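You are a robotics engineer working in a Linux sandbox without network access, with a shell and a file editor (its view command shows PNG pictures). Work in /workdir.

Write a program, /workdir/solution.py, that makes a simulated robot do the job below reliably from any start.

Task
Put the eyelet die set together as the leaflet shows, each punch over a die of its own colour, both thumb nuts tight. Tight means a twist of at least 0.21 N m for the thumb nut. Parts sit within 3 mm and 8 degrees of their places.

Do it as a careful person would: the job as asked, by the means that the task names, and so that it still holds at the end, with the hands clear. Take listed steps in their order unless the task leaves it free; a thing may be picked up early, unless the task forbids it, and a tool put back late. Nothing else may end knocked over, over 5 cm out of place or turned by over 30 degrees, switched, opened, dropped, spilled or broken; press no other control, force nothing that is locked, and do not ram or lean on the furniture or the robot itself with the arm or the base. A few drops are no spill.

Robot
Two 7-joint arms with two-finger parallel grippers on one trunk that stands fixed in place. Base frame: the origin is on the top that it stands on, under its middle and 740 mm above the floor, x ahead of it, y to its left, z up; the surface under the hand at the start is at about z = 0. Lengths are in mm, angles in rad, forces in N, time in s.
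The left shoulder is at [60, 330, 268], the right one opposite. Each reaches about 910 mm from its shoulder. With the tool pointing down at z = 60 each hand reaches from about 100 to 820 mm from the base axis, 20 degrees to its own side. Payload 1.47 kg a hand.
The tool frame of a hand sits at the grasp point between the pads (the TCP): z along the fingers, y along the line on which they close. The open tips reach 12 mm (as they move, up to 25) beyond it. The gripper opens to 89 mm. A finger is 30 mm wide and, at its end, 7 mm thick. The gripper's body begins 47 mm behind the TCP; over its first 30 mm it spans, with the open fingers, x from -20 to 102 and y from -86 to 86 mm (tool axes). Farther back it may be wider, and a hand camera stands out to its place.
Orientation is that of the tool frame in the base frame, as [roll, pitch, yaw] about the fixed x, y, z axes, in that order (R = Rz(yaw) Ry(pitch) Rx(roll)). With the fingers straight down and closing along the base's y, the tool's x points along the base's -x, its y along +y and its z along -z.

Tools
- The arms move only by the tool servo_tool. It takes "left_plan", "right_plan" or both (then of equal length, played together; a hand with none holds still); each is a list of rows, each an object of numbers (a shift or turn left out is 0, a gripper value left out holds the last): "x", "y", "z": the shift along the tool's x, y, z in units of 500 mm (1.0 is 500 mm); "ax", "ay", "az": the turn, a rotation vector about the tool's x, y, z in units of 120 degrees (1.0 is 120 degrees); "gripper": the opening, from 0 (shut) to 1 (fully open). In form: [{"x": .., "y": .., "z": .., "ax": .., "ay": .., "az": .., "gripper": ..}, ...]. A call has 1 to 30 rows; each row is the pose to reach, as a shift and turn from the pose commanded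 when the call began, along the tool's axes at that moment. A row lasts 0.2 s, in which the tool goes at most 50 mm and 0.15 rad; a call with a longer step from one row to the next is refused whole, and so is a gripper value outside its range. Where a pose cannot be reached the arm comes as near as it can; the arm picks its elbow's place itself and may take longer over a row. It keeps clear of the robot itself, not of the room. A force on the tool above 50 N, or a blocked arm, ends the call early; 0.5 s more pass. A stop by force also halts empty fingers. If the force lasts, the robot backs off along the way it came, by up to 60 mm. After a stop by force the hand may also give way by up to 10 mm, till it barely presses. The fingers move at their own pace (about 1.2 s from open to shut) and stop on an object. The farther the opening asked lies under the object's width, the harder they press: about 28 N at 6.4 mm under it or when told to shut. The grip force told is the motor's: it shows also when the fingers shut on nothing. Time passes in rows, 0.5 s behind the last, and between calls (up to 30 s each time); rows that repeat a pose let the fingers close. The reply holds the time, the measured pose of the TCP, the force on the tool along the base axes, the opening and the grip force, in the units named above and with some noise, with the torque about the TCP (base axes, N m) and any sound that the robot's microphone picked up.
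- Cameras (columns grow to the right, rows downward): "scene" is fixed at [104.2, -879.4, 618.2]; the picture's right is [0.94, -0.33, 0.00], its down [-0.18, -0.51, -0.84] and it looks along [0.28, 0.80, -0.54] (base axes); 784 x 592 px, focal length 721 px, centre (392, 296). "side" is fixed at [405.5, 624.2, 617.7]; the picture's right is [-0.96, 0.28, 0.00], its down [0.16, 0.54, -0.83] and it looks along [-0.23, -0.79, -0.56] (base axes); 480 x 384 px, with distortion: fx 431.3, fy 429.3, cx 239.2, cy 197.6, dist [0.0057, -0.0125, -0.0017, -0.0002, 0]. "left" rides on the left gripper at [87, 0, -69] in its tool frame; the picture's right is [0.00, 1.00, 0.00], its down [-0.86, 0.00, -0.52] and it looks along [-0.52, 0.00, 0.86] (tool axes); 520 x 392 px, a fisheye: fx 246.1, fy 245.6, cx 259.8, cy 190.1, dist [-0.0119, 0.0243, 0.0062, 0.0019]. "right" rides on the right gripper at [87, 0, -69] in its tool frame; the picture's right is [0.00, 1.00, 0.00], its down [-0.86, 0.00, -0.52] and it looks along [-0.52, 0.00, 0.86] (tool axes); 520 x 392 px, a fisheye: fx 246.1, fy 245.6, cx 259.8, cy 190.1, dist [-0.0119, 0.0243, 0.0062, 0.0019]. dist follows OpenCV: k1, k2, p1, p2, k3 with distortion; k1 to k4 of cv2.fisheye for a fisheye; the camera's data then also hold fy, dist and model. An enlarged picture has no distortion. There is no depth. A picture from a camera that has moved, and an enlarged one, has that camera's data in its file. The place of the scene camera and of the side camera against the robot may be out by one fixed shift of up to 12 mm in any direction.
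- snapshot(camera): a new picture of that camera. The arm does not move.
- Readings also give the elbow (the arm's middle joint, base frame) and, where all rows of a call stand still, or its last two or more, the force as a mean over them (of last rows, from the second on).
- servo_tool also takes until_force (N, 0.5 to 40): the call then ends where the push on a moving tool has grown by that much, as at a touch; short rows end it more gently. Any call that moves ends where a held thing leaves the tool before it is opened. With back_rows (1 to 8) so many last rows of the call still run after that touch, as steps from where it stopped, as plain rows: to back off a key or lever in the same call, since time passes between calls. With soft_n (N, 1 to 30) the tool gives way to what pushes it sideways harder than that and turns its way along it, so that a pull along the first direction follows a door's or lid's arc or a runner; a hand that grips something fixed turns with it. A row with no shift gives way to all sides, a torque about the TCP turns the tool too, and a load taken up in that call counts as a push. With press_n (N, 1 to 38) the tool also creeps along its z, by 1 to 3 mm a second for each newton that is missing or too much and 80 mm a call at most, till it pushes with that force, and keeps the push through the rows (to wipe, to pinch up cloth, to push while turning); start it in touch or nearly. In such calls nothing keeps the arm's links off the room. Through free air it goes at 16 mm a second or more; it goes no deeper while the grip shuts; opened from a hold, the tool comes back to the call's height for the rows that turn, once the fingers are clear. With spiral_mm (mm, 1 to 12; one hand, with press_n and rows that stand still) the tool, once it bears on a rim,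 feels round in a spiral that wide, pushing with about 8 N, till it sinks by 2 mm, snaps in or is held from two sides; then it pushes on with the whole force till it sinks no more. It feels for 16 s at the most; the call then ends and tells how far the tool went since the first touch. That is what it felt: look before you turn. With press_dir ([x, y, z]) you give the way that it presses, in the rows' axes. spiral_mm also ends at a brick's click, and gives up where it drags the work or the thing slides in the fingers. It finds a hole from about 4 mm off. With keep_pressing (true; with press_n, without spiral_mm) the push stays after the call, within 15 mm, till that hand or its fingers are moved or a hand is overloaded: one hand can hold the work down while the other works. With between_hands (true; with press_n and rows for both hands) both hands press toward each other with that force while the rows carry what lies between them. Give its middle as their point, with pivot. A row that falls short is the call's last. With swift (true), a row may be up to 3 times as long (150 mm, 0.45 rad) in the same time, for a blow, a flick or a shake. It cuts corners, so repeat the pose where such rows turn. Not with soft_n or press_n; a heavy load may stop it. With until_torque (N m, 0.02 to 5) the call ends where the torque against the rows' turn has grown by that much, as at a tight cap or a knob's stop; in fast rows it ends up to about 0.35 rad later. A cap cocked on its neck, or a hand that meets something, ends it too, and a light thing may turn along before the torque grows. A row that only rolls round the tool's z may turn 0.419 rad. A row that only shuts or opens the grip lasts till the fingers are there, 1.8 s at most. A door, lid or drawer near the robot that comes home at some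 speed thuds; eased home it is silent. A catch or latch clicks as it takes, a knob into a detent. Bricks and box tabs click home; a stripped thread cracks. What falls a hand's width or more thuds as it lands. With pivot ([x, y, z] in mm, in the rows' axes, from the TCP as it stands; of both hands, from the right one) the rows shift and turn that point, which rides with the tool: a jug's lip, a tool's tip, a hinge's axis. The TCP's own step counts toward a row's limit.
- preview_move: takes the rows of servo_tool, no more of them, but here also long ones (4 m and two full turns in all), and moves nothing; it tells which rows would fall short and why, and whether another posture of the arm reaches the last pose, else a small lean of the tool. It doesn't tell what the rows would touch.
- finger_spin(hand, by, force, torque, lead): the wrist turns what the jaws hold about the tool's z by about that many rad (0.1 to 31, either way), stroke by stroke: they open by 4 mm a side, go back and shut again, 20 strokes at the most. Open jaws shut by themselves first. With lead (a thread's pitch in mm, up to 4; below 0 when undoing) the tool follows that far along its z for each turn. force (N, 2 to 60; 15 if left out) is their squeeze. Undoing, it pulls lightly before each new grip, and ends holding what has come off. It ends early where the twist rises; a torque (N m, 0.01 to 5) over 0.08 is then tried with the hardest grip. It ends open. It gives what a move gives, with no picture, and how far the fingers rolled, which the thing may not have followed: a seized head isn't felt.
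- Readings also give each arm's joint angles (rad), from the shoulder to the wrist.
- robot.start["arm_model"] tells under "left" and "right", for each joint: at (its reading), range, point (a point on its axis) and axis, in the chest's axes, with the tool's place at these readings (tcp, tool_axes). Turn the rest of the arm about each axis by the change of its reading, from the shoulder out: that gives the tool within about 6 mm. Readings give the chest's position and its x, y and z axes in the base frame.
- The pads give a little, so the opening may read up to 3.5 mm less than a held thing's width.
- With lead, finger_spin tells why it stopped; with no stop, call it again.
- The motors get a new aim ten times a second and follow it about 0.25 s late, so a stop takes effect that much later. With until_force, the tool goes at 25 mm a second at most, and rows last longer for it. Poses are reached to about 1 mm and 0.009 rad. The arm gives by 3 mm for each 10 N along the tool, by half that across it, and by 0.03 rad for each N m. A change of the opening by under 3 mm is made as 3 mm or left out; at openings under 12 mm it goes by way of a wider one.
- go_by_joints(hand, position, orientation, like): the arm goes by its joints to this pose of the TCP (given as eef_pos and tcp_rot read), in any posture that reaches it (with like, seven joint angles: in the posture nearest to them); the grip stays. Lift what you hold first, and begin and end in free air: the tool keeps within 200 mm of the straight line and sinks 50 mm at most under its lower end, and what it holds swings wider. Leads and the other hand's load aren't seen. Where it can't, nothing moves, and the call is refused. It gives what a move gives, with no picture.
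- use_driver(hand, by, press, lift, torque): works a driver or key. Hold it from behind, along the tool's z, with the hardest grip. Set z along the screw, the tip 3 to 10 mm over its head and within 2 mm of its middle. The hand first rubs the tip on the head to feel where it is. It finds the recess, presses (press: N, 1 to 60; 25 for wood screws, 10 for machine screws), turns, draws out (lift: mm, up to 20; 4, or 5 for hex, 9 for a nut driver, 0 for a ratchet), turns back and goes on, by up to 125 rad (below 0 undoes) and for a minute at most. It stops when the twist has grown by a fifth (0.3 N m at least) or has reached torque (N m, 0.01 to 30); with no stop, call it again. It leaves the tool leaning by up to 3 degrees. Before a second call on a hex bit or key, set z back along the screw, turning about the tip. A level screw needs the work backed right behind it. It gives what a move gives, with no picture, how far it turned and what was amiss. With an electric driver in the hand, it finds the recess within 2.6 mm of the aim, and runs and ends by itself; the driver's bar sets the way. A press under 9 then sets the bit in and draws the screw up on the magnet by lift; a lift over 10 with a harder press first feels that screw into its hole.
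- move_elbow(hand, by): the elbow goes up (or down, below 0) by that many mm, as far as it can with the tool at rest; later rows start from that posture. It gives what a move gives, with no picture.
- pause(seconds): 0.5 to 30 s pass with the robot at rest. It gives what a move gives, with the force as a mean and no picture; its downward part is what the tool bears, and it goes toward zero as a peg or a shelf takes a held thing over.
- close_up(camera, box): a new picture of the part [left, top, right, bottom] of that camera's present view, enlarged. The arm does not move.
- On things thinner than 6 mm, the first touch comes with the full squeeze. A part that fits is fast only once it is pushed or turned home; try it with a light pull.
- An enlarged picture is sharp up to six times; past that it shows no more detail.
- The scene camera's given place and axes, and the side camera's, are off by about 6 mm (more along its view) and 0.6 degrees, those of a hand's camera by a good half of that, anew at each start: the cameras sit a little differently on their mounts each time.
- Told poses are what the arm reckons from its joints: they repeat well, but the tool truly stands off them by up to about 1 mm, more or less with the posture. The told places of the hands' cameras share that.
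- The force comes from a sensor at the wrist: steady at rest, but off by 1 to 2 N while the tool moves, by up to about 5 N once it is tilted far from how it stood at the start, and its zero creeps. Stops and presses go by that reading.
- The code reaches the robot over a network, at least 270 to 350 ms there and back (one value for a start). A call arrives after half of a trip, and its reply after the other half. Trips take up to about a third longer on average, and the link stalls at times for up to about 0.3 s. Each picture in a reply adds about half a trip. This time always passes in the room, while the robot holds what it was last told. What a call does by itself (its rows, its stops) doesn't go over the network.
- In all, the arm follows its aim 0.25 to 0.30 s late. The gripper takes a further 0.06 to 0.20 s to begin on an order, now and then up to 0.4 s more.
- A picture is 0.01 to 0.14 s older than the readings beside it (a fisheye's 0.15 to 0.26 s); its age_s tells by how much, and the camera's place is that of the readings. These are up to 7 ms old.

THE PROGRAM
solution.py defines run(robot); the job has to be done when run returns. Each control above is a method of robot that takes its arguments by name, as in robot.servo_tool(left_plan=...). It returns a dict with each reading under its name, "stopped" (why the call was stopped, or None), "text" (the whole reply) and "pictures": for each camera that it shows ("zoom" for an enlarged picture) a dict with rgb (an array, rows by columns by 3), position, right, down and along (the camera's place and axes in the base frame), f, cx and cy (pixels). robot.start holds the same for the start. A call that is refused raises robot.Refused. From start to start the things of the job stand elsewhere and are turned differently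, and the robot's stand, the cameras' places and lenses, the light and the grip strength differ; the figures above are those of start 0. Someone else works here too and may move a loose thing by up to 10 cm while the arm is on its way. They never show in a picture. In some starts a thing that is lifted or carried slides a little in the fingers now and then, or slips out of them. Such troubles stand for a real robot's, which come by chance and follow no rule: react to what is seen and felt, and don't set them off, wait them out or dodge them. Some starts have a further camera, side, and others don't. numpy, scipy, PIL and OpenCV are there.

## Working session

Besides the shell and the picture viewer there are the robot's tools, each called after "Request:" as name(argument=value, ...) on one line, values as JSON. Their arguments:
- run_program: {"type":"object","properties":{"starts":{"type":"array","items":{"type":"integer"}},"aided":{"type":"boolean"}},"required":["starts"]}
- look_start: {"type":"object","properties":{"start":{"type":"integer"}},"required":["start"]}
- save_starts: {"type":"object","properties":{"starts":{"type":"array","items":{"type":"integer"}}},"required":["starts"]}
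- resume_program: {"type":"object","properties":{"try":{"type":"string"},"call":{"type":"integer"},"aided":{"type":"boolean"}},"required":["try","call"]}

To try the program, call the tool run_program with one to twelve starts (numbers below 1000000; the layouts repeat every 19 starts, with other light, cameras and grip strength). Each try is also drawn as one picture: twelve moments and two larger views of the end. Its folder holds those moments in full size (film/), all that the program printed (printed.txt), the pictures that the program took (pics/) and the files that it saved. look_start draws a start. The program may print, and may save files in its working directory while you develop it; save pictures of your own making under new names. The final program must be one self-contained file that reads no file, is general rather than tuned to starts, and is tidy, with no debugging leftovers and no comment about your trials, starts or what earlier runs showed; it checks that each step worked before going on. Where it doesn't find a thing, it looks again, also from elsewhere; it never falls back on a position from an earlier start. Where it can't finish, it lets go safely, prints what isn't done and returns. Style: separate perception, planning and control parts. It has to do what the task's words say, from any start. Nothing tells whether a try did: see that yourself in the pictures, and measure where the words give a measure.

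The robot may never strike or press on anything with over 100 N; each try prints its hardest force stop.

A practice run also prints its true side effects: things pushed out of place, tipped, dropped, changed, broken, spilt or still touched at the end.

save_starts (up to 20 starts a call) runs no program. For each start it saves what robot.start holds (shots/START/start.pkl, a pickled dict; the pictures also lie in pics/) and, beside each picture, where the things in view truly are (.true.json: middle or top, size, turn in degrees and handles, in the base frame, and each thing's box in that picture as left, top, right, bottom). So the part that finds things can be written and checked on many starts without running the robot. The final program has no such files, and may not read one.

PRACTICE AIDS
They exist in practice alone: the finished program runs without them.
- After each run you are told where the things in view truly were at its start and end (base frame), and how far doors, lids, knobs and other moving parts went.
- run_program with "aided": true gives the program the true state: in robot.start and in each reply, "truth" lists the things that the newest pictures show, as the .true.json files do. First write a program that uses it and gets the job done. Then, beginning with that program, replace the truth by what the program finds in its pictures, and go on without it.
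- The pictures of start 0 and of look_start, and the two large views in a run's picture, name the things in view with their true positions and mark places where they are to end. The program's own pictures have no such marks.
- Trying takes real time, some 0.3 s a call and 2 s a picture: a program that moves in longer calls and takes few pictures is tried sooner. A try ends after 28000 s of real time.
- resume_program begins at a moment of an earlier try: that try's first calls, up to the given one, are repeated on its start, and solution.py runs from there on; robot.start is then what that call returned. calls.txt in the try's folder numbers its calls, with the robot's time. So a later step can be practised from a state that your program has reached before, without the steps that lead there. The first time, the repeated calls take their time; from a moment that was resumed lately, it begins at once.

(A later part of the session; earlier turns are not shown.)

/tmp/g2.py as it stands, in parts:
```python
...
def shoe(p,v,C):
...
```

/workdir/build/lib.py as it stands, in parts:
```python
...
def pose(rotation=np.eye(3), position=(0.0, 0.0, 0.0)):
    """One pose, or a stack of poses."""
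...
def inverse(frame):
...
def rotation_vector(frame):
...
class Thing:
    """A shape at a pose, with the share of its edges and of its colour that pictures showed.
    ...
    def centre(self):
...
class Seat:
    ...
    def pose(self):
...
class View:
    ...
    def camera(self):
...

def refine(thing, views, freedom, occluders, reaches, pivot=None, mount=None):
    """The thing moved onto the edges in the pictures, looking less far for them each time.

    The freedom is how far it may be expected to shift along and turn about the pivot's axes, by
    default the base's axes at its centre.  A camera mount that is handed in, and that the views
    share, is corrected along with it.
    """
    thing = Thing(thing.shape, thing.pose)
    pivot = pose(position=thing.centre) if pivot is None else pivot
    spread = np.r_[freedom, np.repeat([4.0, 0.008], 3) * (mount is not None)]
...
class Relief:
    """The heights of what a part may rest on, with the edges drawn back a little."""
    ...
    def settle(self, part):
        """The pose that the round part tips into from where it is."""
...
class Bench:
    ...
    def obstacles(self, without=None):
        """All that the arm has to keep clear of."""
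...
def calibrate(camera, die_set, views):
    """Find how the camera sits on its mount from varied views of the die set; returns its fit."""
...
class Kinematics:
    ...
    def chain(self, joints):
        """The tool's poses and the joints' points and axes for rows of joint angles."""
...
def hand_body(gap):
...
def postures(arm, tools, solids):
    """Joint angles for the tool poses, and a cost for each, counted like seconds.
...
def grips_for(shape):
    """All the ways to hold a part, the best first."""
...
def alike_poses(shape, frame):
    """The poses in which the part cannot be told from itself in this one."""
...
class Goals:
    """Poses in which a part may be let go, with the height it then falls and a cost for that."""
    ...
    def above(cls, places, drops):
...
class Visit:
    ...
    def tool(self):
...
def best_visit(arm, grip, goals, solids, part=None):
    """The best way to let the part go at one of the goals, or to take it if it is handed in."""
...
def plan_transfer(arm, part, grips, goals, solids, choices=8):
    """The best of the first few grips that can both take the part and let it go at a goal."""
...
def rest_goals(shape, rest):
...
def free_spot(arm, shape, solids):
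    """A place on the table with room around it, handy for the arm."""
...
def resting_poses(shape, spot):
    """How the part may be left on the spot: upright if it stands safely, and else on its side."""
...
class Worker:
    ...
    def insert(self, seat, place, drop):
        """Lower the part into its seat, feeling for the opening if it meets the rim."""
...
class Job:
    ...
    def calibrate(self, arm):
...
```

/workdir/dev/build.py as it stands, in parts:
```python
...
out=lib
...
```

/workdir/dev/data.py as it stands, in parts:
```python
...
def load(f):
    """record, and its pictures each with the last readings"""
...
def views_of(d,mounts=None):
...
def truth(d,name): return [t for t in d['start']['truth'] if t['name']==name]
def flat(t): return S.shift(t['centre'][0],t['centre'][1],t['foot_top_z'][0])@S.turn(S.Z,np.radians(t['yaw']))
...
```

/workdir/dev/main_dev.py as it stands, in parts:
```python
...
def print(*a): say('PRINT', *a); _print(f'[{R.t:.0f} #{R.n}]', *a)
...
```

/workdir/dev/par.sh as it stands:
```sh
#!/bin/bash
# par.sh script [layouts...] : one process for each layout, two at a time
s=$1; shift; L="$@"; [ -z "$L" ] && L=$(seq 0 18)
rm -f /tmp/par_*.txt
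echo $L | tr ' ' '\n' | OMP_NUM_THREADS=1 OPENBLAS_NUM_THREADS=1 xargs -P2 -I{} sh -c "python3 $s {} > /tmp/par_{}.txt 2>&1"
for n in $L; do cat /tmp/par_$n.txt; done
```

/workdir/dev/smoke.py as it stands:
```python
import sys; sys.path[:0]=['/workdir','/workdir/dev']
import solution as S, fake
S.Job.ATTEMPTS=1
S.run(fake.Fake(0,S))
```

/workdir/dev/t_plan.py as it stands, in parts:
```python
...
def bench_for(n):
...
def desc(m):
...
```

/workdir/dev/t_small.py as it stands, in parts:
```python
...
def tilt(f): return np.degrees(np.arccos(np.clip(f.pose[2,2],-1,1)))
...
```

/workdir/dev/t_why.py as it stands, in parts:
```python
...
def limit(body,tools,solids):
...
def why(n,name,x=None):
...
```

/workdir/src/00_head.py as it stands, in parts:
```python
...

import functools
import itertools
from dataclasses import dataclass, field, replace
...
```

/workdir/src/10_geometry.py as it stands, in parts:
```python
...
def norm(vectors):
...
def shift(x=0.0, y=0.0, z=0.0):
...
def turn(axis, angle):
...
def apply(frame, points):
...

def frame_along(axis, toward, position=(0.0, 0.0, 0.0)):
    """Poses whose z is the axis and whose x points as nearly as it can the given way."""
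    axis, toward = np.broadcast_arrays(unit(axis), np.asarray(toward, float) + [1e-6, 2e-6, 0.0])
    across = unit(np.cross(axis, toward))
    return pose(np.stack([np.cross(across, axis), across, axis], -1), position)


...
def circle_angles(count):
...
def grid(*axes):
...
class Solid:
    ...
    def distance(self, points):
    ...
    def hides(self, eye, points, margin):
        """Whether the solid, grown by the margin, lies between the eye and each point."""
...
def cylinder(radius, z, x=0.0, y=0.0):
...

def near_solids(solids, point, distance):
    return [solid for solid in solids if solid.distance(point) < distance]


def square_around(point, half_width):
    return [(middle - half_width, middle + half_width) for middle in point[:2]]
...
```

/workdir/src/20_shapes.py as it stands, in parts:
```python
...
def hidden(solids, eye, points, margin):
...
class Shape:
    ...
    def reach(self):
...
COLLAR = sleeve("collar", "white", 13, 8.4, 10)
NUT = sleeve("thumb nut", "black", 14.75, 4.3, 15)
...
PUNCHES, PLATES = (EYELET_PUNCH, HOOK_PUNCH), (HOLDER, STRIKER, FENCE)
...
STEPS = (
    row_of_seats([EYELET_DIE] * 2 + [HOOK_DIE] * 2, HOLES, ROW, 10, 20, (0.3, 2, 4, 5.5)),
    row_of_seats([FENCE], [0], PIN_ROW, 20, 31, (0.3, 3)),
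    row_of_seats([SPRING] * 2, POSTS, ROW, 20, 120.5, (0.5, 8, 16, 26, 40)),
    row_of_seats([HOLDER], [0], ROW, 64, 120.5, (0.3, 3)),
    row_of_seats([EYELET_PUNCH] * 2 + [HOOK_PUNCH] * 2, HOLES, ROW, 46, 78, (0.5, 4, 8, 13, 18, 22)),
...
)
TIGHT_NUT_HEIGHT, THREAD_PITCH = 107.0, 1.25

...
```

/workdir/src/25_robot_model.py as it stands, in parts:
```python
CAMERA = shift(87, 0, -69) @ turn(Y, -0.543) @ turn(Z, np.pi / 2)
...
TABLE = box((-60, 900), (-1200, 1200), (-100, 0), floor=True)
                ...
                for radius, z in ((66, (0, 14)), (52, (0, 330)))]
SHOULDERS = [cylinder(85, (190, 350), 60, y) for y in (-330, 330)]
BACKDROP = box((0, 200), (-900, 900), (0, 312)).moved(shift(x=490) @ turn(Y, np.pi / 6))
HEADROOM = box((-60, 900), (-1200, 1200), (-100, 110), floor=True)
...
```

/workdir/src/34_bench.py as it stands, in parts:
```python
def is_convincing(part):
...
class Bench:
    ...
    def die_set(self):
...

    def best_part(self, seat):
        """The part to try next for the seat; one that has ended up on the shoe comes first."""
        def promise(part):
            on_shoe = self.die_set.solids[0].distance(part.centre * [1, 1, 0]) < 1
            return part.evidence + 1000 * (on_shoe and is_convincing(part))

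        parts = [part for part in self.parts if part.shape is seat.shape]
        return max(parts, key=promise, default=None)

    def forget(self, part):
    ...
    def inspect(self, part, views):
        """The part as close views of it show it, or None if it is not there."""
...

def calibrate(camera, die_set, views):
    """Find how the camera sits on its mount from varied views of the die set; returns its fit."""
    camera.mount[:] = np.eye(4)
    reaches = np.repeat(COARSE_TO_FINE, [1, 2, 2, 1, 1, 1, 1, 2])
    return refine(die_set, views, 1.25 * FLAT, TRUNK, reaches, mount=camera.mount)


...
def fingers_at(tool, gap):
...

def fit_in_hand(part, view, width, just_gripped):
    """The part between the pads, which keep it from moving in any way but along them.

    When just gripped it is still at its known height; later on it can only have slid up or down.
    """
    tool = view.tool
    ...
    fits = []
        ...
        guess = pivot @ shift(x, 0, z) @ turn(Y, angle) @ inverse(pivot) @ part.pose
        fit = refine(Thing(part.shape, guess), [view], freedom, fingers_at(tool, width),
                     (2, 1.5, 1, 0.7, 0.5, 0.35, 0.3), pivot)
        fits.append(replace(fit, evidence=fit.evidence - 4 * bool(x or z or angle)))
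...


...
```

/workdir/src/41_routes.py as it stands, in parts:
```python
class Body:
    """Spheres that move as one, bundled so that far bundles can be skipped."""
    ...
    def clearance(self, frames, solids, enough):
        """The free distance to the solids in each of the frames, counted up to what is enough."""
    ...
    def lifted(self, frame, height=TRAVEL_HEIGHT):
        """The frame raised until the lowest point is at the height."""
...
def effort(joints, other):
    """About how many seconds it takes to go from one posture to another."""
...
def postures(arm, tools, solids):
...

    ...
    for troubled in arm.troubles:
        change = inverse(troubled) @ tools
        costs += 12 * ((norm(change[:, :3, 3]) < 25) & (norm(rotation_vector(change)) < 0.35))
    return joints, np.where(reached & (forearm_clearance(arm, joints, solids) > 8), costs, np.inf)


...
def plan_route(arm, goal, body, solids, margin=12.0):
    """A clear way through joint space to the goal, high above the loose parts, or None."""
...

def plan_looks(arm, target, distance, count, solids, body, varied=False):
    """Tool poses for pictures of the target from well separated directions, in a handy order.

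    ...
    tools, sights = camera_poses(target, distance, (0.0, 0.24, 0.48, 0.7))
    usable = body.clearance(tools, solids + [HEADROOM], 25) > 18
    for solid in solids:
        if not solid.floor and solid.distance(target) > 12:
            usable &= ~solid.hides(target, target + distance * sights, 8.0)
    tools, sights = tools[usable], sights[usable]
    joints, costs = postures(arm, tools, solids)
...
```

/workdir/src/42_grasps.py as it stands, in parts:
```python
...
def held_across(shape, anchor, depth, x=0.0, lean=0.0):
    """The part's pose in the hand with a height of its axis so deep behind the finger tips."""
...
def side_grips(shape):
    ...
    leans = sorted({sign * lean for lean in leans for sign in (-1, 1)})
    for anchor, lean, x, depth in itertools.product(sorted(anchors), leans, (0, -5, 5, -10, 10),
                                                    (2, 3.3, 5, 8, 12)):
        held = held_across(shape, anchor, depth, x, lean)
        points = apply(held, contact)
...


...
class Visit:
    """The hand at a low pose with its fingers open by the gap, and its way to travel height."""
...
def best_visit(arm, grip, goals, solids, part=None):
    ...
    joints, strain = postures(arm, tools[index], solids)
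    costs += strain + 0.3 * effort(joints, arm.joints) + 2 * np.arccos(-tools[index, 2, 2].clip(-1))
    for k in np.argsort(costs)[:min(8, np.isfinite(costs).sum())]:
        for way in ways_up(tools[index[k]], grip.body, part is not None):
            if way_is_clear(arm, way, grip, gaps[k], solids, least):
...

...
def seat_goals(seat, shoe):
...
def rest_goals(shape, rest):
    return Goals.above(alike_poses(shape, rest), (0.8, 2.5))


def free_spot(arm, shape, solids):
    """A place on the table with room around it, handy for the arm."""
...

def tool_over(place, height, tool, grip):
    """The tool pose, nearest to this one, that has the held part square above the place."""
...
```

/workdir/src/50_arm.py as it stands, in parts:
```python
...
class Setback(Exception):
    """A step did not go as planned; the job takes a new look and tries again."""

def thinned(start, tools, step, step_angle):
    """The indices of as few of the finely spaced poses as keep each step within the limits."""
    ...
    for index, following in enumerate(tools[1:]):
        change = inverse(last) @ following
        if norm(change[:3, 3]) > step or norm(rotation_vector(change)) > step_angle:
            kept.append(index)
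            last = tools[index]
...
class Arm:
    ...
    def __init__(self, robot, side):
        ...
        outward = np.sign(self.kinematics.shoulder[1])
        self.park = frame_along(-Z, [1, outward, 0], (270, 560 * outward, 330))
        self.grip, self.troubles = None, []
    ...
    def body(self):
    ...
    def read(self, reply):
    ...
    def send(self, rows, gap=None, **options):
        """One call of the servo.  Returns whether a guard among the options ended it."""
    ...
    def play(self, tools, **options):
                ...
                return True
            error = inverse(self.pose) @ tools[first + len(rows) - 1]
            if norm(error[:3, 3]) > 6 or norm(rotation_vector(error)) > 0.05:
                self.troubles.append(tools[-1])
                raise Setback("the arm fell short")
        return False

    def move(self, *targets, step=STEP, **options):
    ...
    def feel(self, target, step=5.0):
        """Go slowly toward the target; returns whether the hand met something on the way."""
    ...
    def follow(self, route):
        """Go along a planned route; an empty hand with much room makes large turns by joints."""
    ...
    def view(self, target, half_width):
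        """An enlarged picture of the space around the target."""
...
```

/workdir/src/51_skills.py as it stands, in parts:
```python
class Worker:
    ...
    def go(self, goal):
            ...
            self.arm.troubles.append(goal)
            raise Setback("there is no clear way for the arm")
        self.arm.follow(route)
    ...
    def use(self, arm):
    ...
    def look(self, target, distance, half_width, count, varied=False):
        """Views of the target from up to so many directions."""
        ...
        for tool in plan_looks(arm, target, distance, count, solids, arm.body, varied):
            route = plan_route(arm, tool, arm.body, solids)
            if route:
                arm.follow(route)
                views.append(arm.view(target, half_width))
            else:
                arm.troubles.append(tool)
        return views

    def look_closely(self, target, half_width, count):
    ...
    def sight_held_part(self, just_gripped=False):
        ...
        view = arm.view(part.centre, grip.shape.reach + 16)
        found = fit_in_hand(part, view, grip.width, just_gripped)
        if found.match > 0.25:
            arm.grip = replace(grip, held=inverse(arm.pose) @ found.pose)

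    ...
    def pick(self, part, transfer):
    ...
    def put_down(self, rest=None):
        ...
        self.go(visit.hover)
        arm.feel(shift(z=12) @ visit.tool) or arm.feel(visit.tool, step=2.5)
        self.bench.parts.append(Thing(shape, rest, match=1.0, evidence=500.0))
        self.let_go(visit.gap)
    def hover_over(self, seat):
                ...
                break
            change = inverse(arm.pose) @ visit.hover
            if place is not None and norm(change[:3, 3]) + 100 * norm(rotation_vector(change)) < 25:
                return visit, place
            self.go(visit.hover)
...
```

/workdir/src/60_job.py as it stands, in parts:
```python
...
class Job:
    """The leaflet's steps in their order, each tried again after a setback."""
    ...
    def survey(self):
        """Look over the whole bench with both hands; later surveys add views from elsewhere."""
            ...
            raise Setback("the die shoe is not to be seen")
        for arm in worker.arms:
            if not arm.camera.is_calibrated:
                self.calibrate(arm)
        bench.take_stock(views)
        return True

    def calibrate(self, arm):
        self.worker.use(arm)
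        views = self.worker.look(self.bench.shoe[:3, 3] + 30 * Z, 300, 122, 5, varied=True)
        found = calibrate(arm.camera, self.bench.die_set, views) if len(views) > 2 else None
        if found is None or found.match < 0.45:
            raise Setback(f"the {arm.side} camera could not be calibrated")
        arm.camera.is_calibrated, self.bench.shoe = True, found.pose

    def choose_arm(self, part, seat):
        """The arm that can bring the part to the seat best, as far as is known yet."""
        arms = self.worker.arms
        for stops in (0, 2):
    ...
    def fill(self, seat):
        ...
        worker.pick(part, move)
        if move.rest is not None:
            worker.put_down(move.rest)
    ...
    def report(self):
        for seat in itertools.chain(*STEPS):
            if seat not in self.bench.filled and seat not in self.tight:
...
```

```bash
cd /workdir/dev; cat > /tmp/b.py <<'EOF'
import sys; sys.path.insert(0,'/workdir/dev')
from data import *
for n in map(int,sys.argv[1:]):
    d=load(n); V,M=views_of(d); out=[]
    for s in('left','right'):
        W=[(v,p) for v,p in zip(V,d['pics']) if v.side==s and v.tag!='survey']
        A=[(v,p) for v,p in zip(V,d['pics']) if v.side==s]
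        Cs=lambda p:S.pose(np.array([p['right'],p['down'],p['along']]).T,p['position'])
        dd=np.array([np.r_[Cs(p)[:3,3]-(v.tool@S.CAMERA)[:3,3],1000*S.rotation_vector(Cs(p)@S.inverse(v.tool@S.CAMERA))] for v,p in A])
        t=S.Thing(S.SHOE,flat(truth(d,'die shoe')[0])); r=[]
        for alt in (0,1):
            if alt:
                for v,p in W: v.tool=Cs(p)@S.inverse(S.CAMERA)
            f=S.calibrate(W[0][0].lens,t,[v for v,p in W]); r.append(f'{f.match:.2f} {(f.pose-t.pose)[:2,3].round(1)}')
        out.append(f'{s[0]} {r} {dd.mean(0).round(1)}')
    print(n,*out)
EOF
./par.sh /tmp/b.py 0 1 2 3 4 5 6 7 8 9
```

```text
0 l ['0.74 [-0.9  1.4]', '0.68 [-0.5  0.8]'] [ 0.6  0.   0.4 -0.1  0.9  0.7] r ['0.73 [0.1 0.2]', '0.82 [0.1 1.6]'] [ 0.3  1.5 -0.2 -0.8  0.3  1. ]
1 l ['0.57 [-0.8  0.1]', '0.63 [-1.4  0.1]'] [-0.6 -0.   0.4  0.8  0.7 -0.2] r ['0.63 [ 0.1 -0.5]', '0.67 [ 1.1 -1.2]'] [ 1.  -0.9 -0.3 -0.1  0.7 -1. ]
2 l ['0.69 [ 0.6 -0.2]', '0.76 [ 0.7 -0.6]'] [ 0.2  0.7  0.5 -1.3 -0.1  0.7] r ['0.73 [-0.1 -0.7]', '0.74 [-0.9 -0.8]'] [-1.   0.1 -0.1 -1.5 -0.2  0.1]
3 l ['0.68 [-0.2 -0.5]', '0.63 [-0.1 -0.9]'] [ 0.4 -0.4  0.3  0.5 -0.3 -0.4] r ['0.69 [0.2 0. ]', '0.72 [1.5 1.2]'] [ 1.1  1.2 -0.2  0.8 -0.9 -0.3]
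4 l ['0.69 [0.3 0.2]', '0.77 [ 0.8 -0.2]'] [ 0.3  0.5  0.2 -2.2  0.1  0.6] r ['0.80 [-0.6 -0. ]', '0.82 [-1.5 -0.1]'] [-0.7  0.5 -0.1 -2.6 -0.6  1. ]
5 l ['0.81 [-0.1 -0. ]', '0.81 [-0.4  0.1]'] [-0.4  0.3  0.4  0.2  0.1  0.5] r ['0.83 [0.  0.9]', '0.82 [0.6 0. ]'] [ 0.4 -1.2 -0.2 -0.5 -0.3  0.1]
6 l ['0.79 [0.2 0.5]', '0.81 [ 0.4 -0.2]'] [ 0.  -0.2  0.4 -1.  -1.  -0.9] r ['0.70 [1.6 0.3]', '0.69 [3.1 0.8]'] [ 1.   0.4 -0.2 -0.6  0.  -1.1]
7 l ['0.74 [-0.6  0.7]', '0.80 [-1.6  0.2]'] [-0.6  0.2  0.4 -1.1  1.6  0.2] r ['0.69 [0.3 0.6]', '0.59 [ 0.7 -1.2]'] [ 0.4 -1.3 -0.2 -1.5  1.3 -0.4]
8 l ['0.79 [0.3 0.2]', '0.80 [ 0.7 -0.7]'] [ 0.5 -0.1  0.4 -2.   0.8  0. ] r ['0.79 [0.1 0.3]', '0.73 [-0.   0.7]'] [ 0.7  0.8 -0.1 -2.1  0.9 -0.1]
9 l ['0.63 [-0.2 -0.5]', '0.66 [ 0.7 -0.5]'] [ 0.2 -0.   0.3  0.6 -1.9 -0.4] r ['0.70 [ 0.3 -0. ]', '0.72 [1.6 0.8]'] [ 0.8  0.5 -0.   0.6 -2.4 -0.5]
```

```bash
cd /workdir/dev; cat t_why.py; cat t_close.py | head -50; cat > /tmp/a.py <<'EOF'
import sys; sys.path.insert(0,'/workdir/dev')
from t_plan import *
for n in (1,2,18):
    B,arms=bench_for(n); print(n,B.shoe[:3,3],np.degrees(np.arctan2(B.shoe[1,0],B.shoe[0,0])),B.border,[(p.shape.name,p.centre.round().tolist(),round(tilt(p))) for p in B.parts])
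    print([(t['name'],t['centre']) for t in load(n)['start']['truth'] if 'spring' in t['name']])
EOF
python3 /tmp/a.py
```

```text
from t_plan import *
def limit(body,tools,solids):
    c=np.array([body.clearance(tools,[s],20) for s in solids]); k=c.min(0).argmax(); j=c[:,k].argmin(); s=solids[j]
    return f"best {c[j,k]:.1f} vs {s.frame[:3,3].round()} half{s.half.round()} r{s.radius:.0f}"
def why(n,name,x=None):
    B,arms=bench_for(n)
    for step in S.STEPS:
        for seat in step:
            p=B.best_part(seat)
            if seat.shape.name==name and (x is None or seat.place[0]==x):
                sol=B.obstacles(p); picks=S.Goals.above(S.alike_poses(p.shape,p.pose),[0.]); goals=S.seat_goals(seat,B.shoe)
                return B,arms,p,seat,sol,picks,goals
            B.forget(p); B.filled+=(seat,)
if __name__=='__main__':
  for n,name,x in ((0,'punch holder',0),(2,'edge fence',0),(3,'striker plate',0),(3,'collar',75)):
    B,arms,p,seat,sol,picks,goals=why(n,name,x); print(n,name)
    for g in S.grips_for(p.shape)[:3]:
        a=arms[0]; tp=picks.places@S.inverse(g.held); tg=goals.places@S.inverse(g.held)
        print(' ',g.held[:3,3].round(1),bool(S.best_visit(a,g,picks,sol,p)),limit(S.hand_body(g.width+8),tp,sol),S.postures(a,tp,sol)[1].min().round(1),'|',bool(S.best_visit(a,g,goals,sol)),limit(S.hand_body(g.width+7),tg,sol),S.postures(a,tg,sol)[1].min().round(1))
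from t_small import *
import os
def close_sets(n):
    d0,V0=calibrated(n); cams={v.side:v.lens for v in V0}; d=load(f'/workdir/runs/023_start{n}'); sets={}
    for p,t in zip(d['pics'],d['extra']):
        v=S.View(rgb(p),tool_of(p),cams[p['side']],240); v.rgb=p['rgb']; sets.setdefault(tuple(t[2]),[]).append(v)
    return d,sets
def judge(f,t):
    e=S.norm(f.centre-t['centre']); dt=abs(tilt(f)-t['tilt'])
    if f.shape.has_equal_ends: dt=min(dt,abs(180-tilt(f)-t['tilt']))
    return e,dt
if __name__=='__main__':
  for n in map(int,sys.argv[1:]):
    d,sets=close_sets(n); L=large(n); tr=small_truth(d); t0=time.time(); out=[]; st=[]
    for c,vs in sets.items():
        c=np.array(c); t=min(tr,key=lambda t:S.norm(c-t['centre']))
        if S.norm(c-t['centre'])>1: t=dict(name='thumb nut',centre=c,tilt=0)
        F=S.find_round_parts(vs,((c[0]-40,c[0]+40),(c[1]-40,c[1]+40)),L,[],[],0.5)
        f=min(F,key=lambda f:S.norm(f.centre-c),default=None)
        if f is None: out.append(f"    NONE {t['name']}{c}"); continue
        e,dt=judge(f,t); st.append((n,t['name'],c,t['tilt'],f.shape.name,f.pose,f.match,f.tint,f.evidence,[(g.shape.name,g.centre,g.match,g.evidence) for g in F if g is not f]))
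        if e>(2.2 if t['name']!='thumb nut' else 5) or dt>5 or f.shape.name!=t['name'] or f.match<.45: out.append(f"    {t['name']}{c} tilt{t['tilt']} -> {brief(f)} tilt {tilt(f):.0f} d{f.centre-c} v{len(vs)}")
    print(n,f'{time.time()-t0:.0f}s'); print('\n'.join(out)); pickle.dump(st,open(f'/workdir/build/close{n}.pkl','wb'))
1 [ 310.29 -188.71    0.  ] -84.06452000555544 350.0508312521457 [('punch holder', [344.0, -386.0, 28.0], 0), ('striker plate', [343.0, -460.0, 24.0], 0), ('edge fence', [342.0, -522.0, 28.0], 1), ('eyelet die', [81.0, 24.0, 13.0], 0), ('eyelet die', [105.0, -18.0, 13.0], 0), ('hook die', [111.0, -76.0, 12.0], 0), ('hook punch', [208.0, -237.0, 22.0], 0), ('eyelet punch', [368.0, 30.0, 16.0], 81), ('thumb nut', [416.0, -110.0, 7.0], 0), ('collar', [441.0, -234.0, 5.0], 0), ('thumb nut', [469.0, -124.0, 7.0], 0), ('spring', [506.0, 38.0, 22.0], 0), ('hook punch', [173.0, 150.0, 22.0], 0), ('hook die', [284.0, 82.0, 21.0], 0), ('collar', [338.0, 133.0, 11.0], 33), ('eyelet punch', [345.0, 76.0, 16.0], 81)]
[('die spring', [207.0, -95.0, 22.0]), ('die spring', [506.0, 38.0, 22.0])]
2 [ 137.96 -165.17    0.  ] -27.129644726645203 400.44740969534695 [('punch holder', [309.0, -349.0, 28.0], 0), ('striker plate', [327.0, -420.0, 24.0], 1), ('edge fence', [342.0, -480.0, 29.0], 1), ('spring', [71.0, 53.0, 22.0], 0), ('eyelet punch', [159.0, -29.0, 7.0], 81), ('hook die', [315.0, 22.0, 21.0], 0), ('thumb nut', [335.0, -43.0, 7.0], 0), ('thumb nut', [352.0, -150.0, 7.0], 0), ('hook die', [378.0, -261.0, 12.0], 0), ('hook punch', [381.0, 52.0, 31.0], 0), ('eyelet die', [114.0, 164.0, 13.0], 0), ('hook punch', [116.0, 77.0, 22.0], 0), ('eyelet punch', [170.0, 199.0, 7.0], 81), ('spring', [291.0, 216.0, 22.0], 93), ('collar', [396.0, 108.0, 14.0], 0), ('collar',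 [446.0, 167.0, 5.0], 0), ('eyelet die', [474.0, 80.0, 13.0], 0)]
[('die spring', [71.0, 53.0, 22.0]), ('die spring', [291.0, 216.0, 22.0])]
18 [271.95 -57.69   0.  ] -90.0277693632825 500.07552014864604 [('punch holder', [305.0, -243.0, 29.0], 0), ('striker plate', [311.0, -316.0, 25.0], 0), ('edge fence', [316.0, -378.0, 30.0], 1), ('eyelet punch', [122.0, 37.0, 7.0], 81), ('collar', [145.0, -110.0, 5.0], 0), ('spring', [365.0, -81.0, 22.0], 0), ('thumb nut', [370.0, 18.0, 7.0], 0), ('eyelet punch', [413.0, -64.0, 7.0], 81), ('hook punch', [426.0, -29.0, 22.0], 0), ('spring', [445.0, 41.0, 22.0], 0), ('hook punch', [160.0, 270.0, 22.0], 0), ('collar', [172.0, 195.0, 10.0], 27), ('eyelet die', [348.0, 306.0, 13.0], 164), ('hook die', [358.0, 117.0, 21.0], 0), ('thumb nut', [435.0, 240.0, 7.0], 0), ('hook die', [463.0, 320.0, 12.0], 0), ('eyelet die', [490.0, 207.0, 13.0], 0)]
[('die spring', [446.0, 41.0, 22.0]), ('die spring', [365.0, -81.0, 22.0])]
```

```bash
cd /workdir/dev; cat > /tmp/a.py <<'EOF'
import sys; sys.path.insert(0,'/workdir/dev')
from t_why import *
B,arms,p,seat,sol,picks,goals=why(2,'punch holder'); print(np.degrees(np.arctan2(p.pose[1,0],p.pose[0,0])))
for g in S.grips_for(p.shape)[:6]:
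  for a in arms[:1]:
    tp=picks.places@S.inverse(g.held); tg=goals.places@S.inverse(g.held)
    print(' ',g.held[:3,3].round(1),g.held[0,0].round(),bool(S.best_visit(a,g,picks,sol,p)),limit(S.hand_body(g.width+8),tp,sol),S.postures(a,tp,sol)[0][0],'|',bool(S.best_visit(a,g,goals,sol)),limit(S.hand_body(g.width+7),tg,sol),S.postures(a,tg,sol)[0][0],S.postures(a,tg,sol)[1][0])
B,arms=bench_for(18); p=[p for p in B.parts if tilt(p)>150][0]; sol=B.obstacles(p); picks=S.Goals.above(S.alike_poses(p.shape,p.pose),[0.])
for a in arms:
    rests=S.resting_poses(p.shape,S.free_spot(a,p.shape,sol)); print(a.side,rests[0][:3,3])
    ok=[g for g in S.grips_for(p.shape) if S.best_visit(a,g,picks,sol,p)]; print(len(ok),sorted({round(np.degrees(np.arctan2(-g.held[0,2],-g.held[2,2]))) for g in ok}))
    for r in rests[:4]: print(bool(S.plan_transfer(a,p,S.grips_for(p.shape),S.rest_goals(p.shape,r),sol)),end=' ')
EOF
python3 /tmp/a.py
```

```text
-165.87382568269982
  [ 0.   0.  22.7] 1.0 True best 11.8 vs [ 326. -417.    5.] half[104.  94.   4.] r0 [-0.07 -0.35  0.    3.02 -0.01  0.46  2.84] | False best 20.0 vs [420.   0. -50.] half[ 480. 1200.   50.] r0 [ 1.13 -1.01  0.    3.2   0.    0.96  1.6 ] inf
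  [ 0.   0.  22.7] -1.0 True best 11.8 vs [ 326. -417.    5.] half[104.  94.   4.] r0 [-0.07 -0.35  0.    3.02 -0.01  0.46 -0.31] | False best 20.0 vs [420.   0. -50.] half[ 480. 1200.   50.] r0 [ 1.13 -1.01  0.    3.2   0.    0.96 -1.54] inf
  [ 0.   0.  18.7] 1.0 True best 7.9 vs [ 326. -417.    5.] half[104.  94.   4.] r0 [-0.07 -0.33  0.    3.03 -0.01  0.44  2.84] | False best 20.0 vs [420.   0. -50.] half[ 480. 1200.   50.] r0 [ 1.13 -1.    0.    3.2   0.    0.93  1.6 ] inf
  [ 0.   0.  18.7] -1.0 True best 7.9 vs [ 326. -417.    5.] half[104.  94.   4.] r0 [-0.07 -0.33  0.    3.03 -0.01  0.44 -0.31] | False best 20.0 vs [420.   0. -50.] half[ 480. 1200.   50.] r0 [ 1.13 -1.    0.    3.2   0.    0.93 -1.54] inf
  [-5.   0.  22.7] 1.0 True best 11.8 vs [ 326. -417.    5.] half[104.  94.   4.] r0 [-0.08 -0.37  0.    3.04 -0.01  0.47  2.83] | False best 20.0 vs [420.   0. -50.] half[ 480. 1200.   50.] r0 [ 1.1  -1.01  0.    3.2   0.    0.96  1.58] inf
  [ 5.   0.  22.7] 1.0 True best 11.8 vs [ 326. -417.    5.] half[104.  94.   4.] r0 [-0.07 -0.33  0.    3.01 -0.01  0.46  2.84] | False best 20.0 vs [420.   0. -50.] half[ 480. 1200.   50.] r0 [ 1.16 -1.01  0.    3.2   0.    0.96  1.63] inf
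right [ 420. -150.    0.]
8 [-135, -120, 120, 135]
False False False False left [ 420. -150.    0.]
10 [-135, -120, 105, 120, 135]
False False True True 
```

```bash
cd /workdir; python3 - <<'EOF'
def sub(p,*pairs):
    s=open(p).read()
    for a,b in pairs:
        assert s.count(a)==1,(p,a,s.count(a)); s=s.replace(a,b)
    open(p,'w').write(s)
open('/workdir/dev/ed.py','w').write('''def sub(p,*pairs):
    p='/workdir/'+p; s=open(p).read()
    for a,b in pairs:
        assert s.count(a)==1,(p,a,s.count(a)); s=s.replace(a,b)
    open(p,'w').write(s)
def between(p,a,b,new):
    p='/workdir/'+p; s=open(p).read(); i=s.index(a); j=s.index(b,i+1) if b else len(s)
    open(p,'w').write(s[:i]+new+s[j:])
''')
import sys; sys.path.insert(0,'dev')
from ed import *
sub('src/25_robot_model.py',('''SHOULDERS = [cylinder(85, (190, 350), 60, y) for y in (-330, 330)]
''','''SHOULDERS = [cylinder(radius, z, 60, y) for y in (-330, 330)
             for radius, z in ((85, (190, 350)), (112, (300, 620)))]
'''))
sub('src/10_geometry.py',('''radius)



def near''','''radius)


def near'''),
('''def frame_along(''','''def differ(frame, others, distance, angle):
    """Whether the poses are further apart than the distance or the angle."""
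    change = inverse(frame) @ others
    return (norm(change[..., :3, 3]) > distance) | (norm(rotation_vector(change)) > angle)


def frame_along('''))
sub('src/41_routes.py',('''        change = inverse(troubled) @ tools
        costs += 12 * ((norm(change[:, :3, 3]) < 25) & (norm(rotation_vector(change)) < 0.35))
''','''        costs += 12 * ~differ(troubled, tools, 25, 0.35)
'''),
('''    usable = body.clearance(tools, solids + [HEADROOM], 25) > 18
    for solid in solids:
        if not solid.floor and solid.distance(target) > 12:
            usable &= ~solid.hides(target, target + distance * sights, 8.0)
''','''    usable = body.clearance(tools, solids + [HEADROOM], 25) > 18
    usable &= ~out_of_sight(target, tools, solids)
'''),
('''def plan_looks(''','''def out_of_sight(target, tools, solids):
    """For each tool pose: whether something stands between its camera and the target."""
    screens = [solid for solid in solids if not solid.floor and solid.distance(target) > 12]
    return hidden(screens, target, (tools @ CAMERA)[:, :3, 3], 8.0)


def plan_looks('''))
sub('src/50_arm.py',('''        change = inverse(last) @ following
        if norm(change[:3, 3]) > step or norm(rotation_vector(change)) > step_angle:
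''','''        if differ(last, following, step, step_angle):
'''),
('''            error = inverse(self.pose) @ tools[first + len(rows) - 1]
            if norm(error[:3, 3]) > 6 or norm(rotation_vector(error)) > 0.05:
                self.troubles.append(tools[-1])
                raise Setback("the arm fell short")
        return False
''','''            self.arrive(tools[first + len(rows) - 1])
        return False

    def arrive(self, goal):
        """Wait for an arm that lags behind."""
        for _ in range(3):
            if differ(self.pose, goal, 2, 0.015):
                self.send([{"x": 0.0}])
        if differ(self.pose, goal, 6, 0.05):
            self.troubles.append(goal)
            raise OutOfReach("the arm fell short")
'''),
('''def thinned(''','''class OutOfReach(Setback):
    """The arm has not got to where it was to go, but it has met nothing."""


def thinned('''),
("(270, 560 * outward, 330)","(270, 750 * outward, 310)"))
sub('src/34_bench.py',('def fit_in_hand(part, view, width, just_gripped):','def fit_in_hand(part, view, occluders, just_gripped):'),
('''freedom, fingers_at(tool, width),
''','''freedom, occluders,
'''),
('''    def best_part(self, seat):
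        """The part to try next for the seat; one that has ended up on the shoe comes first."""
        def promise(part):
            on_shoe = self.die_set.solids[0].distance(part.centre * [1, 1, 0]) < 1
            return part.evidence + 1000 * (on_shoe and is_convincing(part))

        parts = [part for part in self.parts if part.shape is seat.shape]
        return max(parts, key=promise, default=None)
''','''    def candidates(self, seat):
        """The likeliest parts for the seat; any that have ended up on the shoe come first."""
        parts = sorted((part for part in self.parts if part.shape is seat.shape),
                       key=lambda part: -part.evidence)
        needed = sum(other.shape is seat.shape and other not in self.filled for other in SEATS)
        sure = [part for part in parts[:needed] if is_convincing(part)]
        on_shoe = [part for part in sure
                   if self.die_set.solids[0].distance(part.centre * [1, 1, 0]) < 1]
        return on_shoe or sure or parts[:1]
'''))
sub('src/20_shapes.py',('TIGHT_NUT_HEIGHT, THREAD_PITCH','SEATS = tuple(itertools.chain(*STEPS))\nTIGHT_NUT_HEIGHT, THREAD_PITCH'))
sub('src/42_grasps.py',('''    costs += strain + 0.3 * effort(joints, arm.joints) + 2 * np.arccos(-tools[index, 2, 2].clip(-1))
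''','''    costs += strain + 0.3 * effort(joints, arm.joints) + 2 * np.arccos(-tools[index, 2, 2].clip(-1))
    costs += 5 * out_of_sight(apply(goals.places[0], grip.shape.middle), tools[index], around)
'''))
between('src/42_grasps.py','def free_spot(','def tool_over(','''def resting_poses(shape, solids):
    """How the part may be left on the table: upright if it stands safely, and else on its side.

    Each pose is at a place with room around it that both arms can reach.
    """
    lying = []
    if shape.is_round and shape not in (COLLAR, NUT):
        on_side = turn(Y, np.pi / 2) @ shift(*-shape.middle)
        lying = list(turn(Z, circle_angles(8)) @ Relief([]).settle(Thing(shape, on_side)))
    upright = list(turn(Z, circle_angles(1 if shape.is_round else 8))) * (shape not in PUNCHES)
    spots = grid(np.arange(150, 481, 10), np.arange(-300, 301, 10), [0])
    around = [solid for solid in solids if solid is not TABLE]
    footprint = Body(np.c_[shape.skin, np.zeros(len(shape.skin))])
    poses = []
    for stance in upright + lying:
        places = pose(position=spots) @ stance
        room = footprint.clearance(places, around, 55)
        best = np.argmax(np.minimum(room, 0.5 * room + 8) - 0.04 * norm(spots - [320, 0, 0]))
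        poses += [places[best]] * bool(room[best] > 4)
    return poses


def plan_move(arm, arms, part, seat, bench, stops):
    """The arm's next transfer of a part that gets to its seat with so many stops at most.

    From a stop on the table, any of the arms may take the part on.
    """
    shape, solids = part.shape, bench.obstacles(without=part)
    seating = [grip for grip in grips_for(shape) if grip.fits_seat]
    rests = resting_poses(shape, solids) if stops else []

    @functools.cache
    def leads_on(index, stops):
        return any(onward(other, Thing(shape, rests[index]), fewer, 1)
                   for fewer in range(stops + 1) for other in arms)

    def onward(mover, thing, stops, choices):
        if stops == 0:
            goals = seat_goals(seat, bench.shoe)
            return plan_transfer(mover, thing, seating, goals, solids, choices)
        for index, rest in enumerate(rests):
            if leads_on(index, stops - 1):
                goals = rest_goals(shape, rest)
                first = plan_transfer(mover, thing, grips_for(shape), goals, solids, choices)
                if first:
                    return replace(first, rest=rest)
        return None

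    return onward(arm, part, stops, 8)


def plan_lay_down(arm, rest, solids):
    """Where and how to leave the part in the hand: in this pose if it can be, else as it comes."""
    grip = arm.grip
    rests = resting_poses(grip.shape, solids)
    for place in [rest] * (rest is not None) + rests:
        visit = best_visit(arm, grip, rest_goals(grip.shape, place), solids)
        if visit:
            return place, visit
    spot = rests[0][:3, 3] if rests else arm.pose[:3, 3]
    sunk = shift(*(spot - 500 * Z - apply(arm.pose @ grip.held, grip.shape.middle))) @ arm.pose
    tool = grip.body.lifted(sunk, 1.0)
    return tool @ grip.held, Visit([tool, grip.body.lifted(tool)], grip.width + 7, 0.0, 0.0)


''')
sub('src/51_skills.py',('''            route = plan_route(arm, tool, arm.body, solids)
            if route:
                arm.follow(route)
                views.append(arm.view(target, half_width))
            else:
                arm.troubles.append(tool)
        return views
''','''            with contextlib.suppress(OutOfReach):
                self.go(tool)
                views.append(arm.view(target, half_width))
        return views
'''),
('raise Setback("there is no clear way for the arm")','raise OutOfReach("there is no clear way for the arm")'),
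('''        found = fit_in_hand(part, view, grip.width, just_gripped)
        if found.match > 0.25:
''','''        around = near_solids(self.bench.obstacles(), part.centre, 120)
        found = fit_in_hand(part, view, around + fingers_at(arm.pose, grip.width), just_gripped)
        if found.match > 0.35 and found.evidence > 10:
'''),
('''            change = inverse(arm.pose) @ visit.hover
            if place is not None and norm(change[:3, 3]) + 100 * norm(rotation_vector(change)) < 25:
''','''            if place is not None and not differ(arm.pose, visit.hover, 20, 0.2):
'''),
('''        arm.feel(shift(z=12) @ visit.tool) or arm.feel(visit.tool, step=2.5)
''','''        if not arm.feel(shift(z=12) @ visit.tool):
            arm.feel(visit.tool, step=2.5)
'''))
sub('src/00_head.py',('import functools\n','import contextlib\nimport functools\n'))
between('src/60_job.py','    def choose_arm(','        if move.rest is not None:','''    def choose(self, parts, seat, arms):
        """The part, the arm and the move that get the seat filled best, or None."""
        for stops in range(3):
            options = [(part, arm, plan_move(arm, self.worker.arms, part, seat, self.bench, stops))
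                       for part in parts for arm in arms]
            costs = [move.cost + self.ARM_CHANGE * (arm is not self.worker.arm) if move else np.inf
                     for _, arm, move in options]
            if min(costs) < np.inf:
                return options[np.argmin(costs)]
        return None

    def fill(self, seat):
        """Bring a part one move nearer to the seat; returns whether it is in."""
        worker, bench = self.worker, self.bench
        parts = bench.candidates(seat)
        if not parts:
            self.survey()
            return False
        nearest = min(worker.arms, key=lambda arm: norm(arm.kinematics.shoulder - parts[0].centre))
        expected, arm, _ = self.choose(parts, seat, worker.arms) or (parts[0], nearest, None)
        worker.use(arm)
        views = worker.look_closely(expected.centre, max(85, seat.shape.reach + 25), 3)
        part = bench.inspect(expected, views)
        if part is None:
            if is_convincing(expected):
                worker.disturbed.append(expected.centre)
            raise Setback(f"there is no {seat.shape.name} where one was expected")
        choice = self.choose([part], seat, [arm])
        if choice is None:
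            raise Setback(f"the {seat.shape.name} cannot be gripped where it lies")
        move = choice[-1]
        worker.pick(part, move)
''')
sub('src/60_job.py',('for seat in itertools.chain(*STEPS):','for seat in SEATS:'),
('''        for arm in worker.arms:
            if not arm.camera.is_calibrated:
                self.calibrate(arm)
''','''        for arm in worker.arms:
            if not any(self.calibrate(arm) for _ in range(3)):
                raise Setback(f"the {arm.side} camera could not be calibrated")
'''))
between('src/60_job.py','    def calibrate(','    def choose(','''    def calibrate(self, arm):
        """Find out, once, how the arm's camera sits on its mount; returns whether it is known."""
        if not arm.camera.is_calibrated:
            self.worker.use(arm)
            views = self.worker.look(self.bench.shoe[:3, 3] + 30 * Z, 300, 122, 5, varied=True)
            found = calibrate(arm.camera, self.bench.die_set, views) if len(views) > 2 else None
            if found and found.match > 0.45:
                arm.camera.is_calibrated, self.bench.shoe = True, found.pose
        return arm.camera.is_calibrated

''')
between('dev/t_plan.py',"if __name__","",'''def run_plan(B,arms,out):
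    J=S.Job.__new__(S.Job); J.bench=B; J.worker=types.SimpleNamespace(arms=arms,arm=arms[0])
    for seat in S.SEATS:
        P=B.candidates(seat); t0=time.time()
        if not P: out.append(f'  missing {seat.shape.name}'); B.filled+=(seat,); continue
        p,a,m=J.choose(P,seat,arms) or (P[0],None,None); dt=time.time()-t0
        if m is None or m.cost>19 or dt>12 or m.rest is not None: out.append(f"  {seat.shape.name}{seat.place[0]} at({p.centre[0]:.0f},{p.centre[1]:.0f}) tilt{tilt(p):.0f}: {(a.side[0]+' '+desc(m)) if m else 'NONE'} {dt:.0f}s")
        B.forget(p); B.filled+=(seat,)
if __name__=='__main__':
  for n in map(int,sys.argv[1:]):
    B,arms=bench_for(n); T0=time.time(); out=[]; run_plan(B,arms,out)
    print(n,f'{time.time()-T0:.0f}s',*out,sep='\\n')
''')
EOF
python3 dev/build.py dev; (cd /tmp/f; python3 /workdir/dev/smoke.py); cd dev; ./par.sh t_plan.py 2 18 0 11
```

```text
2505 lines
[78 #53] Trying again: the die shoe is not to be seen
filled 0 tight 0 t 82.70000000000002 calls 54
2
87s
  hook die39 at(315,22) tilt0: r c19 lean30 g3 p2 way2 gap+14 7s
  punch holder0 at(309,-349) tilt0: r c9 lean-0 g0 p2 way2 gap+14 REST tilt0 39s
  eyelet punch-13 at(170,199) tilt81: r c8 lean90 g6 p2 way2 gap+14 REST tilt81 3s
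18
77s
  eyelet die-13 at(348,306) tilt164: NONE 40s
  eyelet punch-39 at(413,-64) tilt81: r c10 lean90 g6 p2 way2 gap+14 REST tilt81 5s
  eyelet punch-13 at(122,37) tilt81: r c24 lean-180 g20 p1 way2 gap+14 REST tilt81 3s
0
36s
  eyelet punch-39 at(219,189) tilt81: r c23 lean-180 g20 p2 way2 gap+14 REST tilt81 6s
  eyelet punch-13 at(458,110) tilt81: r c24 lean-180 g20 p3 way2 gap+14 REST tilt81 3s
11
38s
  eyelet punch-13 at(453,304) tilt81: l c7 lean75 g5 p1 way2 gap+14 REST tilt81 4s
  hook punch39 at(216,271) tilt82: r c8 lean90 g6 p2 way2 gap+14 REST tilt82 3s
```

```bash
cd /workdir/dev; cat > /tmp/a.py <<'EOF'
import sys; sys.path.insert(0,'/workdir/dev')
from t_plan import *
B,arms=bench_for(18); p=[p for p in B.parts if tilt(p)>150][0]; sol=B.obstacles(p)
rests=S.resting_poses(p.shape,sol); G=S.grips_for(p.shape)
d=lambda m: desc(m)[:14] if m else '-'
for r in rests:
    print(r[:3,3],r[:3,2],[d(S.plan_transfer(a,p,G,S.rest_goals(p.shape,r),sol,1)) for a in arms],[d(S.plan_transfer(a,S.Thing(p.shape,r),G,S.rest_goals(p.shape,rests[0]),sol,1)) for a in arms],[d(S.plan_transfer(a,S.Thing(p.shape,r),[g for g in G if g.fits_seat],S.seat_goals(S.SEATS[1],B.shoe),sol,1)) for a in arms])
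EOF
python3 /tmp/a.py
```

```text
[ 420. -150.    0.] [0. 0. 1.] ['-', '-'] ['c2 lean-0 g0 p', 'c2 lean-0 g0 p'] ['c5 lean-0 g0 p', 'c5 lean-0 g0 p']
[ 387. -150.   10.] [1. 0. 0.] ['-', '-'] ['-', '-'] ['-', '-']
[ 390.81 -159.19   10.  ] [0.71 0.71 0.  ] ['-', 'c20 lean105 g1'] ['-', '-'] ['-', '-']
[ 390. -163.   10.] [0. 1. 0.] ['-', 'c25 lean105 g1'] ['-', '-'] ['-', '-']
[ 399.19 -159.19   10.  ] [-0.71  0.71  0.  ] ['-', 'c20 lean105 g1'] ['-', '-'] ['-', '-']
[ 413. -150.   10.] [-1.  0.  0.] ['-', '-'] ['-', '-'] ['-', '-']
[ 399.19 -140.81   10.  ] [-0.71 -0.71  0.  ] ['-', 'c20 lean105 g1'] ['-', '-'] ['-', '-']
[ 420. -137.   10.] [-0. -1.  0.] ['-', 'c20 lean105 g1'] ['-', '-'] ['-', '-']
[ 390.81 -140.81   10.  ] [ 0.71 -0.71  0.  ] ['-', 'c23 lean105 g1'] ['-', '-'] ['-', '-']
```

```bash
cd /workdir; python3 - <<'EOF'
import sys; sys.path.insert(0,'dev')
from ed import *
between('src/42_grasps.py','def resting_poses(','def plan_move(','''def stances(shape):
    """How the part may be left on the table, each with a tool pose that would take it on."""
    low, high = shape.grip_span
    if shape not in PUNCHES:
        for stance in turn(Z, circle_angles(1 if shape.is_round else 8)):
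            yield stance, stance @ inverse(held_across(shape, (low + high) / 2, 3))
    if shape.is_round and shape not in (COLLAR, NUT):
        on_side = Relief([]).settle(Thing(shape, turn(Y, np.pi / 2) @ shift(*-shape.middle)))
        for stance in turn(Z, circle_angles(8)) @ on_side:
            yield stance, stance @ turn(Z, np.pi) @ inverse(held_across(shape, high, 3, lean=-45))


def resting_poses(shape, arms, solids):
    """For each stance, the part's pose at a handy place with room for it and for the hand."""
    spots = pose(position=grid(np.arange(150, 481, 15), np.arange(-300, 301, 15), [0]))
    around = [solid for solid in solids if solid is not TABLE]
    footprint = Body(np.c_[shape.skin, np.zeros(len(shape.skin))])
    scores, poses = [], []
    for stance, tool in stances(shape):
        room = footprint.clearance(spots @ stance, around, 40)
        merit = room + 2 * hand_body(shape.grip_width + 14).clearance(spots @ tool, around, 15)
        merit -= 0.04 * norm(spots[:, :3, 3] - [320, 0, 0])
        best = np.argsort(-merit - 100 * (room > 4))[:min(150, np.sum(room > 4))]
        strain = np.minimum([postures(arm, spots[best] @ tool, solids)[1] for arm in arms], 30)
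        merit = merit[best] - strain.min(0) - 0.2 * strain.max(0)
        if len(best):
            scores.append(merit.max() + 100 * (stance[2, 2] > 0.9))
            poses.append(spots[best[merit.argmax()]] @ stance)
    return [poses[index] for index in np.argsort(scores)[::-1]]


''')
sub('src/42_grasps.py',('rests = resting_poses(shape, solids) if stops else []','rests = resting_poses(shape, arms, solids) if stops else []'),
('rests = resting_poses(grip.shape, solids)','rests = resting_poses(grip.shape, [arm], solids)'),
('(0.8, 2.5))','(0.8, 2.5, 4.0))'),
('''    for anchor, lean, x, depth in itertools.product(sorted(anchors), leans, (0, -5, 5, -10, 10),
                                                    (2, 3.3, 5, 8, 12)):
''','''    offsets, depths = np.arange(-3, 4) * 3.5, (2, 3.3, 5, 8, 12)
    for anchor, lean, x, depth in itertools.product(sorted(anchors), leans, offsets, depths):
'''))
EOF
python3 dev/build.py lib; cd dev; cat > /tmp/a.py <<'EOF'
import sys; sys.path.insert(0,'/workdir/dev')
from t_plan import *
for sh in (S.EYELET_DIE,S.EYELET_PUNCH):
    st,tool=list(S.stances(sh))[1]; print(st[:3,2],tool[:3,2],tool[:3,0],tool[:3,3])
B,arms=bench_for(18); p=[p for p in B.parts if tilt(p)>150][0]; sol=B.obstacles(p)
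t0=time.time(); rests=S.resting_poses(p.shape,arms,sol); G=S.grips_for(p.shape); print(time.time()-t0,len(G))
d=lambda m: desc(m)[:14] if m else '-'
for r in rests:
    t0=time.time();print(r[:3,3],r[:3,2],[d(S.plan_transfer(a,p,G,S.rest_goals(p.shape,r),sol,1)) for a in arms],[d(S.plan_transfer(a,S.Thing(p.shape,r),G,S.rest_goals(p.shape,rests[0]),sol,1)) for a in arms],[d(S.plan_transfer(a,S.Thing(p.shape,r),[g for g in G if g.fits_seat],S.seat_goals(S.SEATS[1],B.shoe),sol,1)) for a in arms],round(time.time()-t0))
EOF
python3 /tmp/a.py
```

```text
[1. 0. 0.] [-0.71 -0.   -0.71] [ 0.71 -0.   -0.71] [24.55  0.   25.55]
[0.7  0.7  0.16] [-0.42 -0.42 -0.81] [ 0.57  0.57 -0.59] [24.51 24.51 28.56]
1.1306953430175781 681
[165. -30.   0.] [0. 0. 1.] ['-', '-'] ['c1 lean-0 g0 p', 'c1 lean-0 g0 p'] ['c4 lean-0 g0 p', 'c4 lean-0 g0 p'] 0
[150. -43.  10.] [0. 1. 0.] ['-', 'c21 lean105 g1'] ['-', '-'] ['-', '-'] 2
[165. -17.  10.] [-0. -1.  0.] ['-', '-'] ['-', '-'] ['-', '-'] 3
[ 163. -180.   10.] [-1.  0.  0.] ['-', 'c21 lean105 g1'] ['-', '-'] ['-', '-'] 2
[ 159.19 -249.19   10.  ] [-0.71  0.71  0.  ] ['-', '-'] ['-', '-'] ['-', '-'] 3
[467. 270.  10.] [1. 0. 0.] ['-', '-'] ['-', '-'] ['-', '-'] 3
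[ 455.81 -290.81   10.  ] [ 0.71 -0.71  0.  ] ['-', 'c24 lean105 g1'] ['c17 lean30 g6 ', '-'] ['-', '-'] 2
[ 365.81 -159.19   10.  ] [0.71 0.71 0.  ] ['-', 'c21 lean105 g1'] ['-', '-'] ['-', '-'] 2
[174.19 -20.81  10.  ] [-0.71 -0.71  0.  ] ['-', 'c22 lean105 g1'] ['-', '-'] ['-', '-'] 2
```

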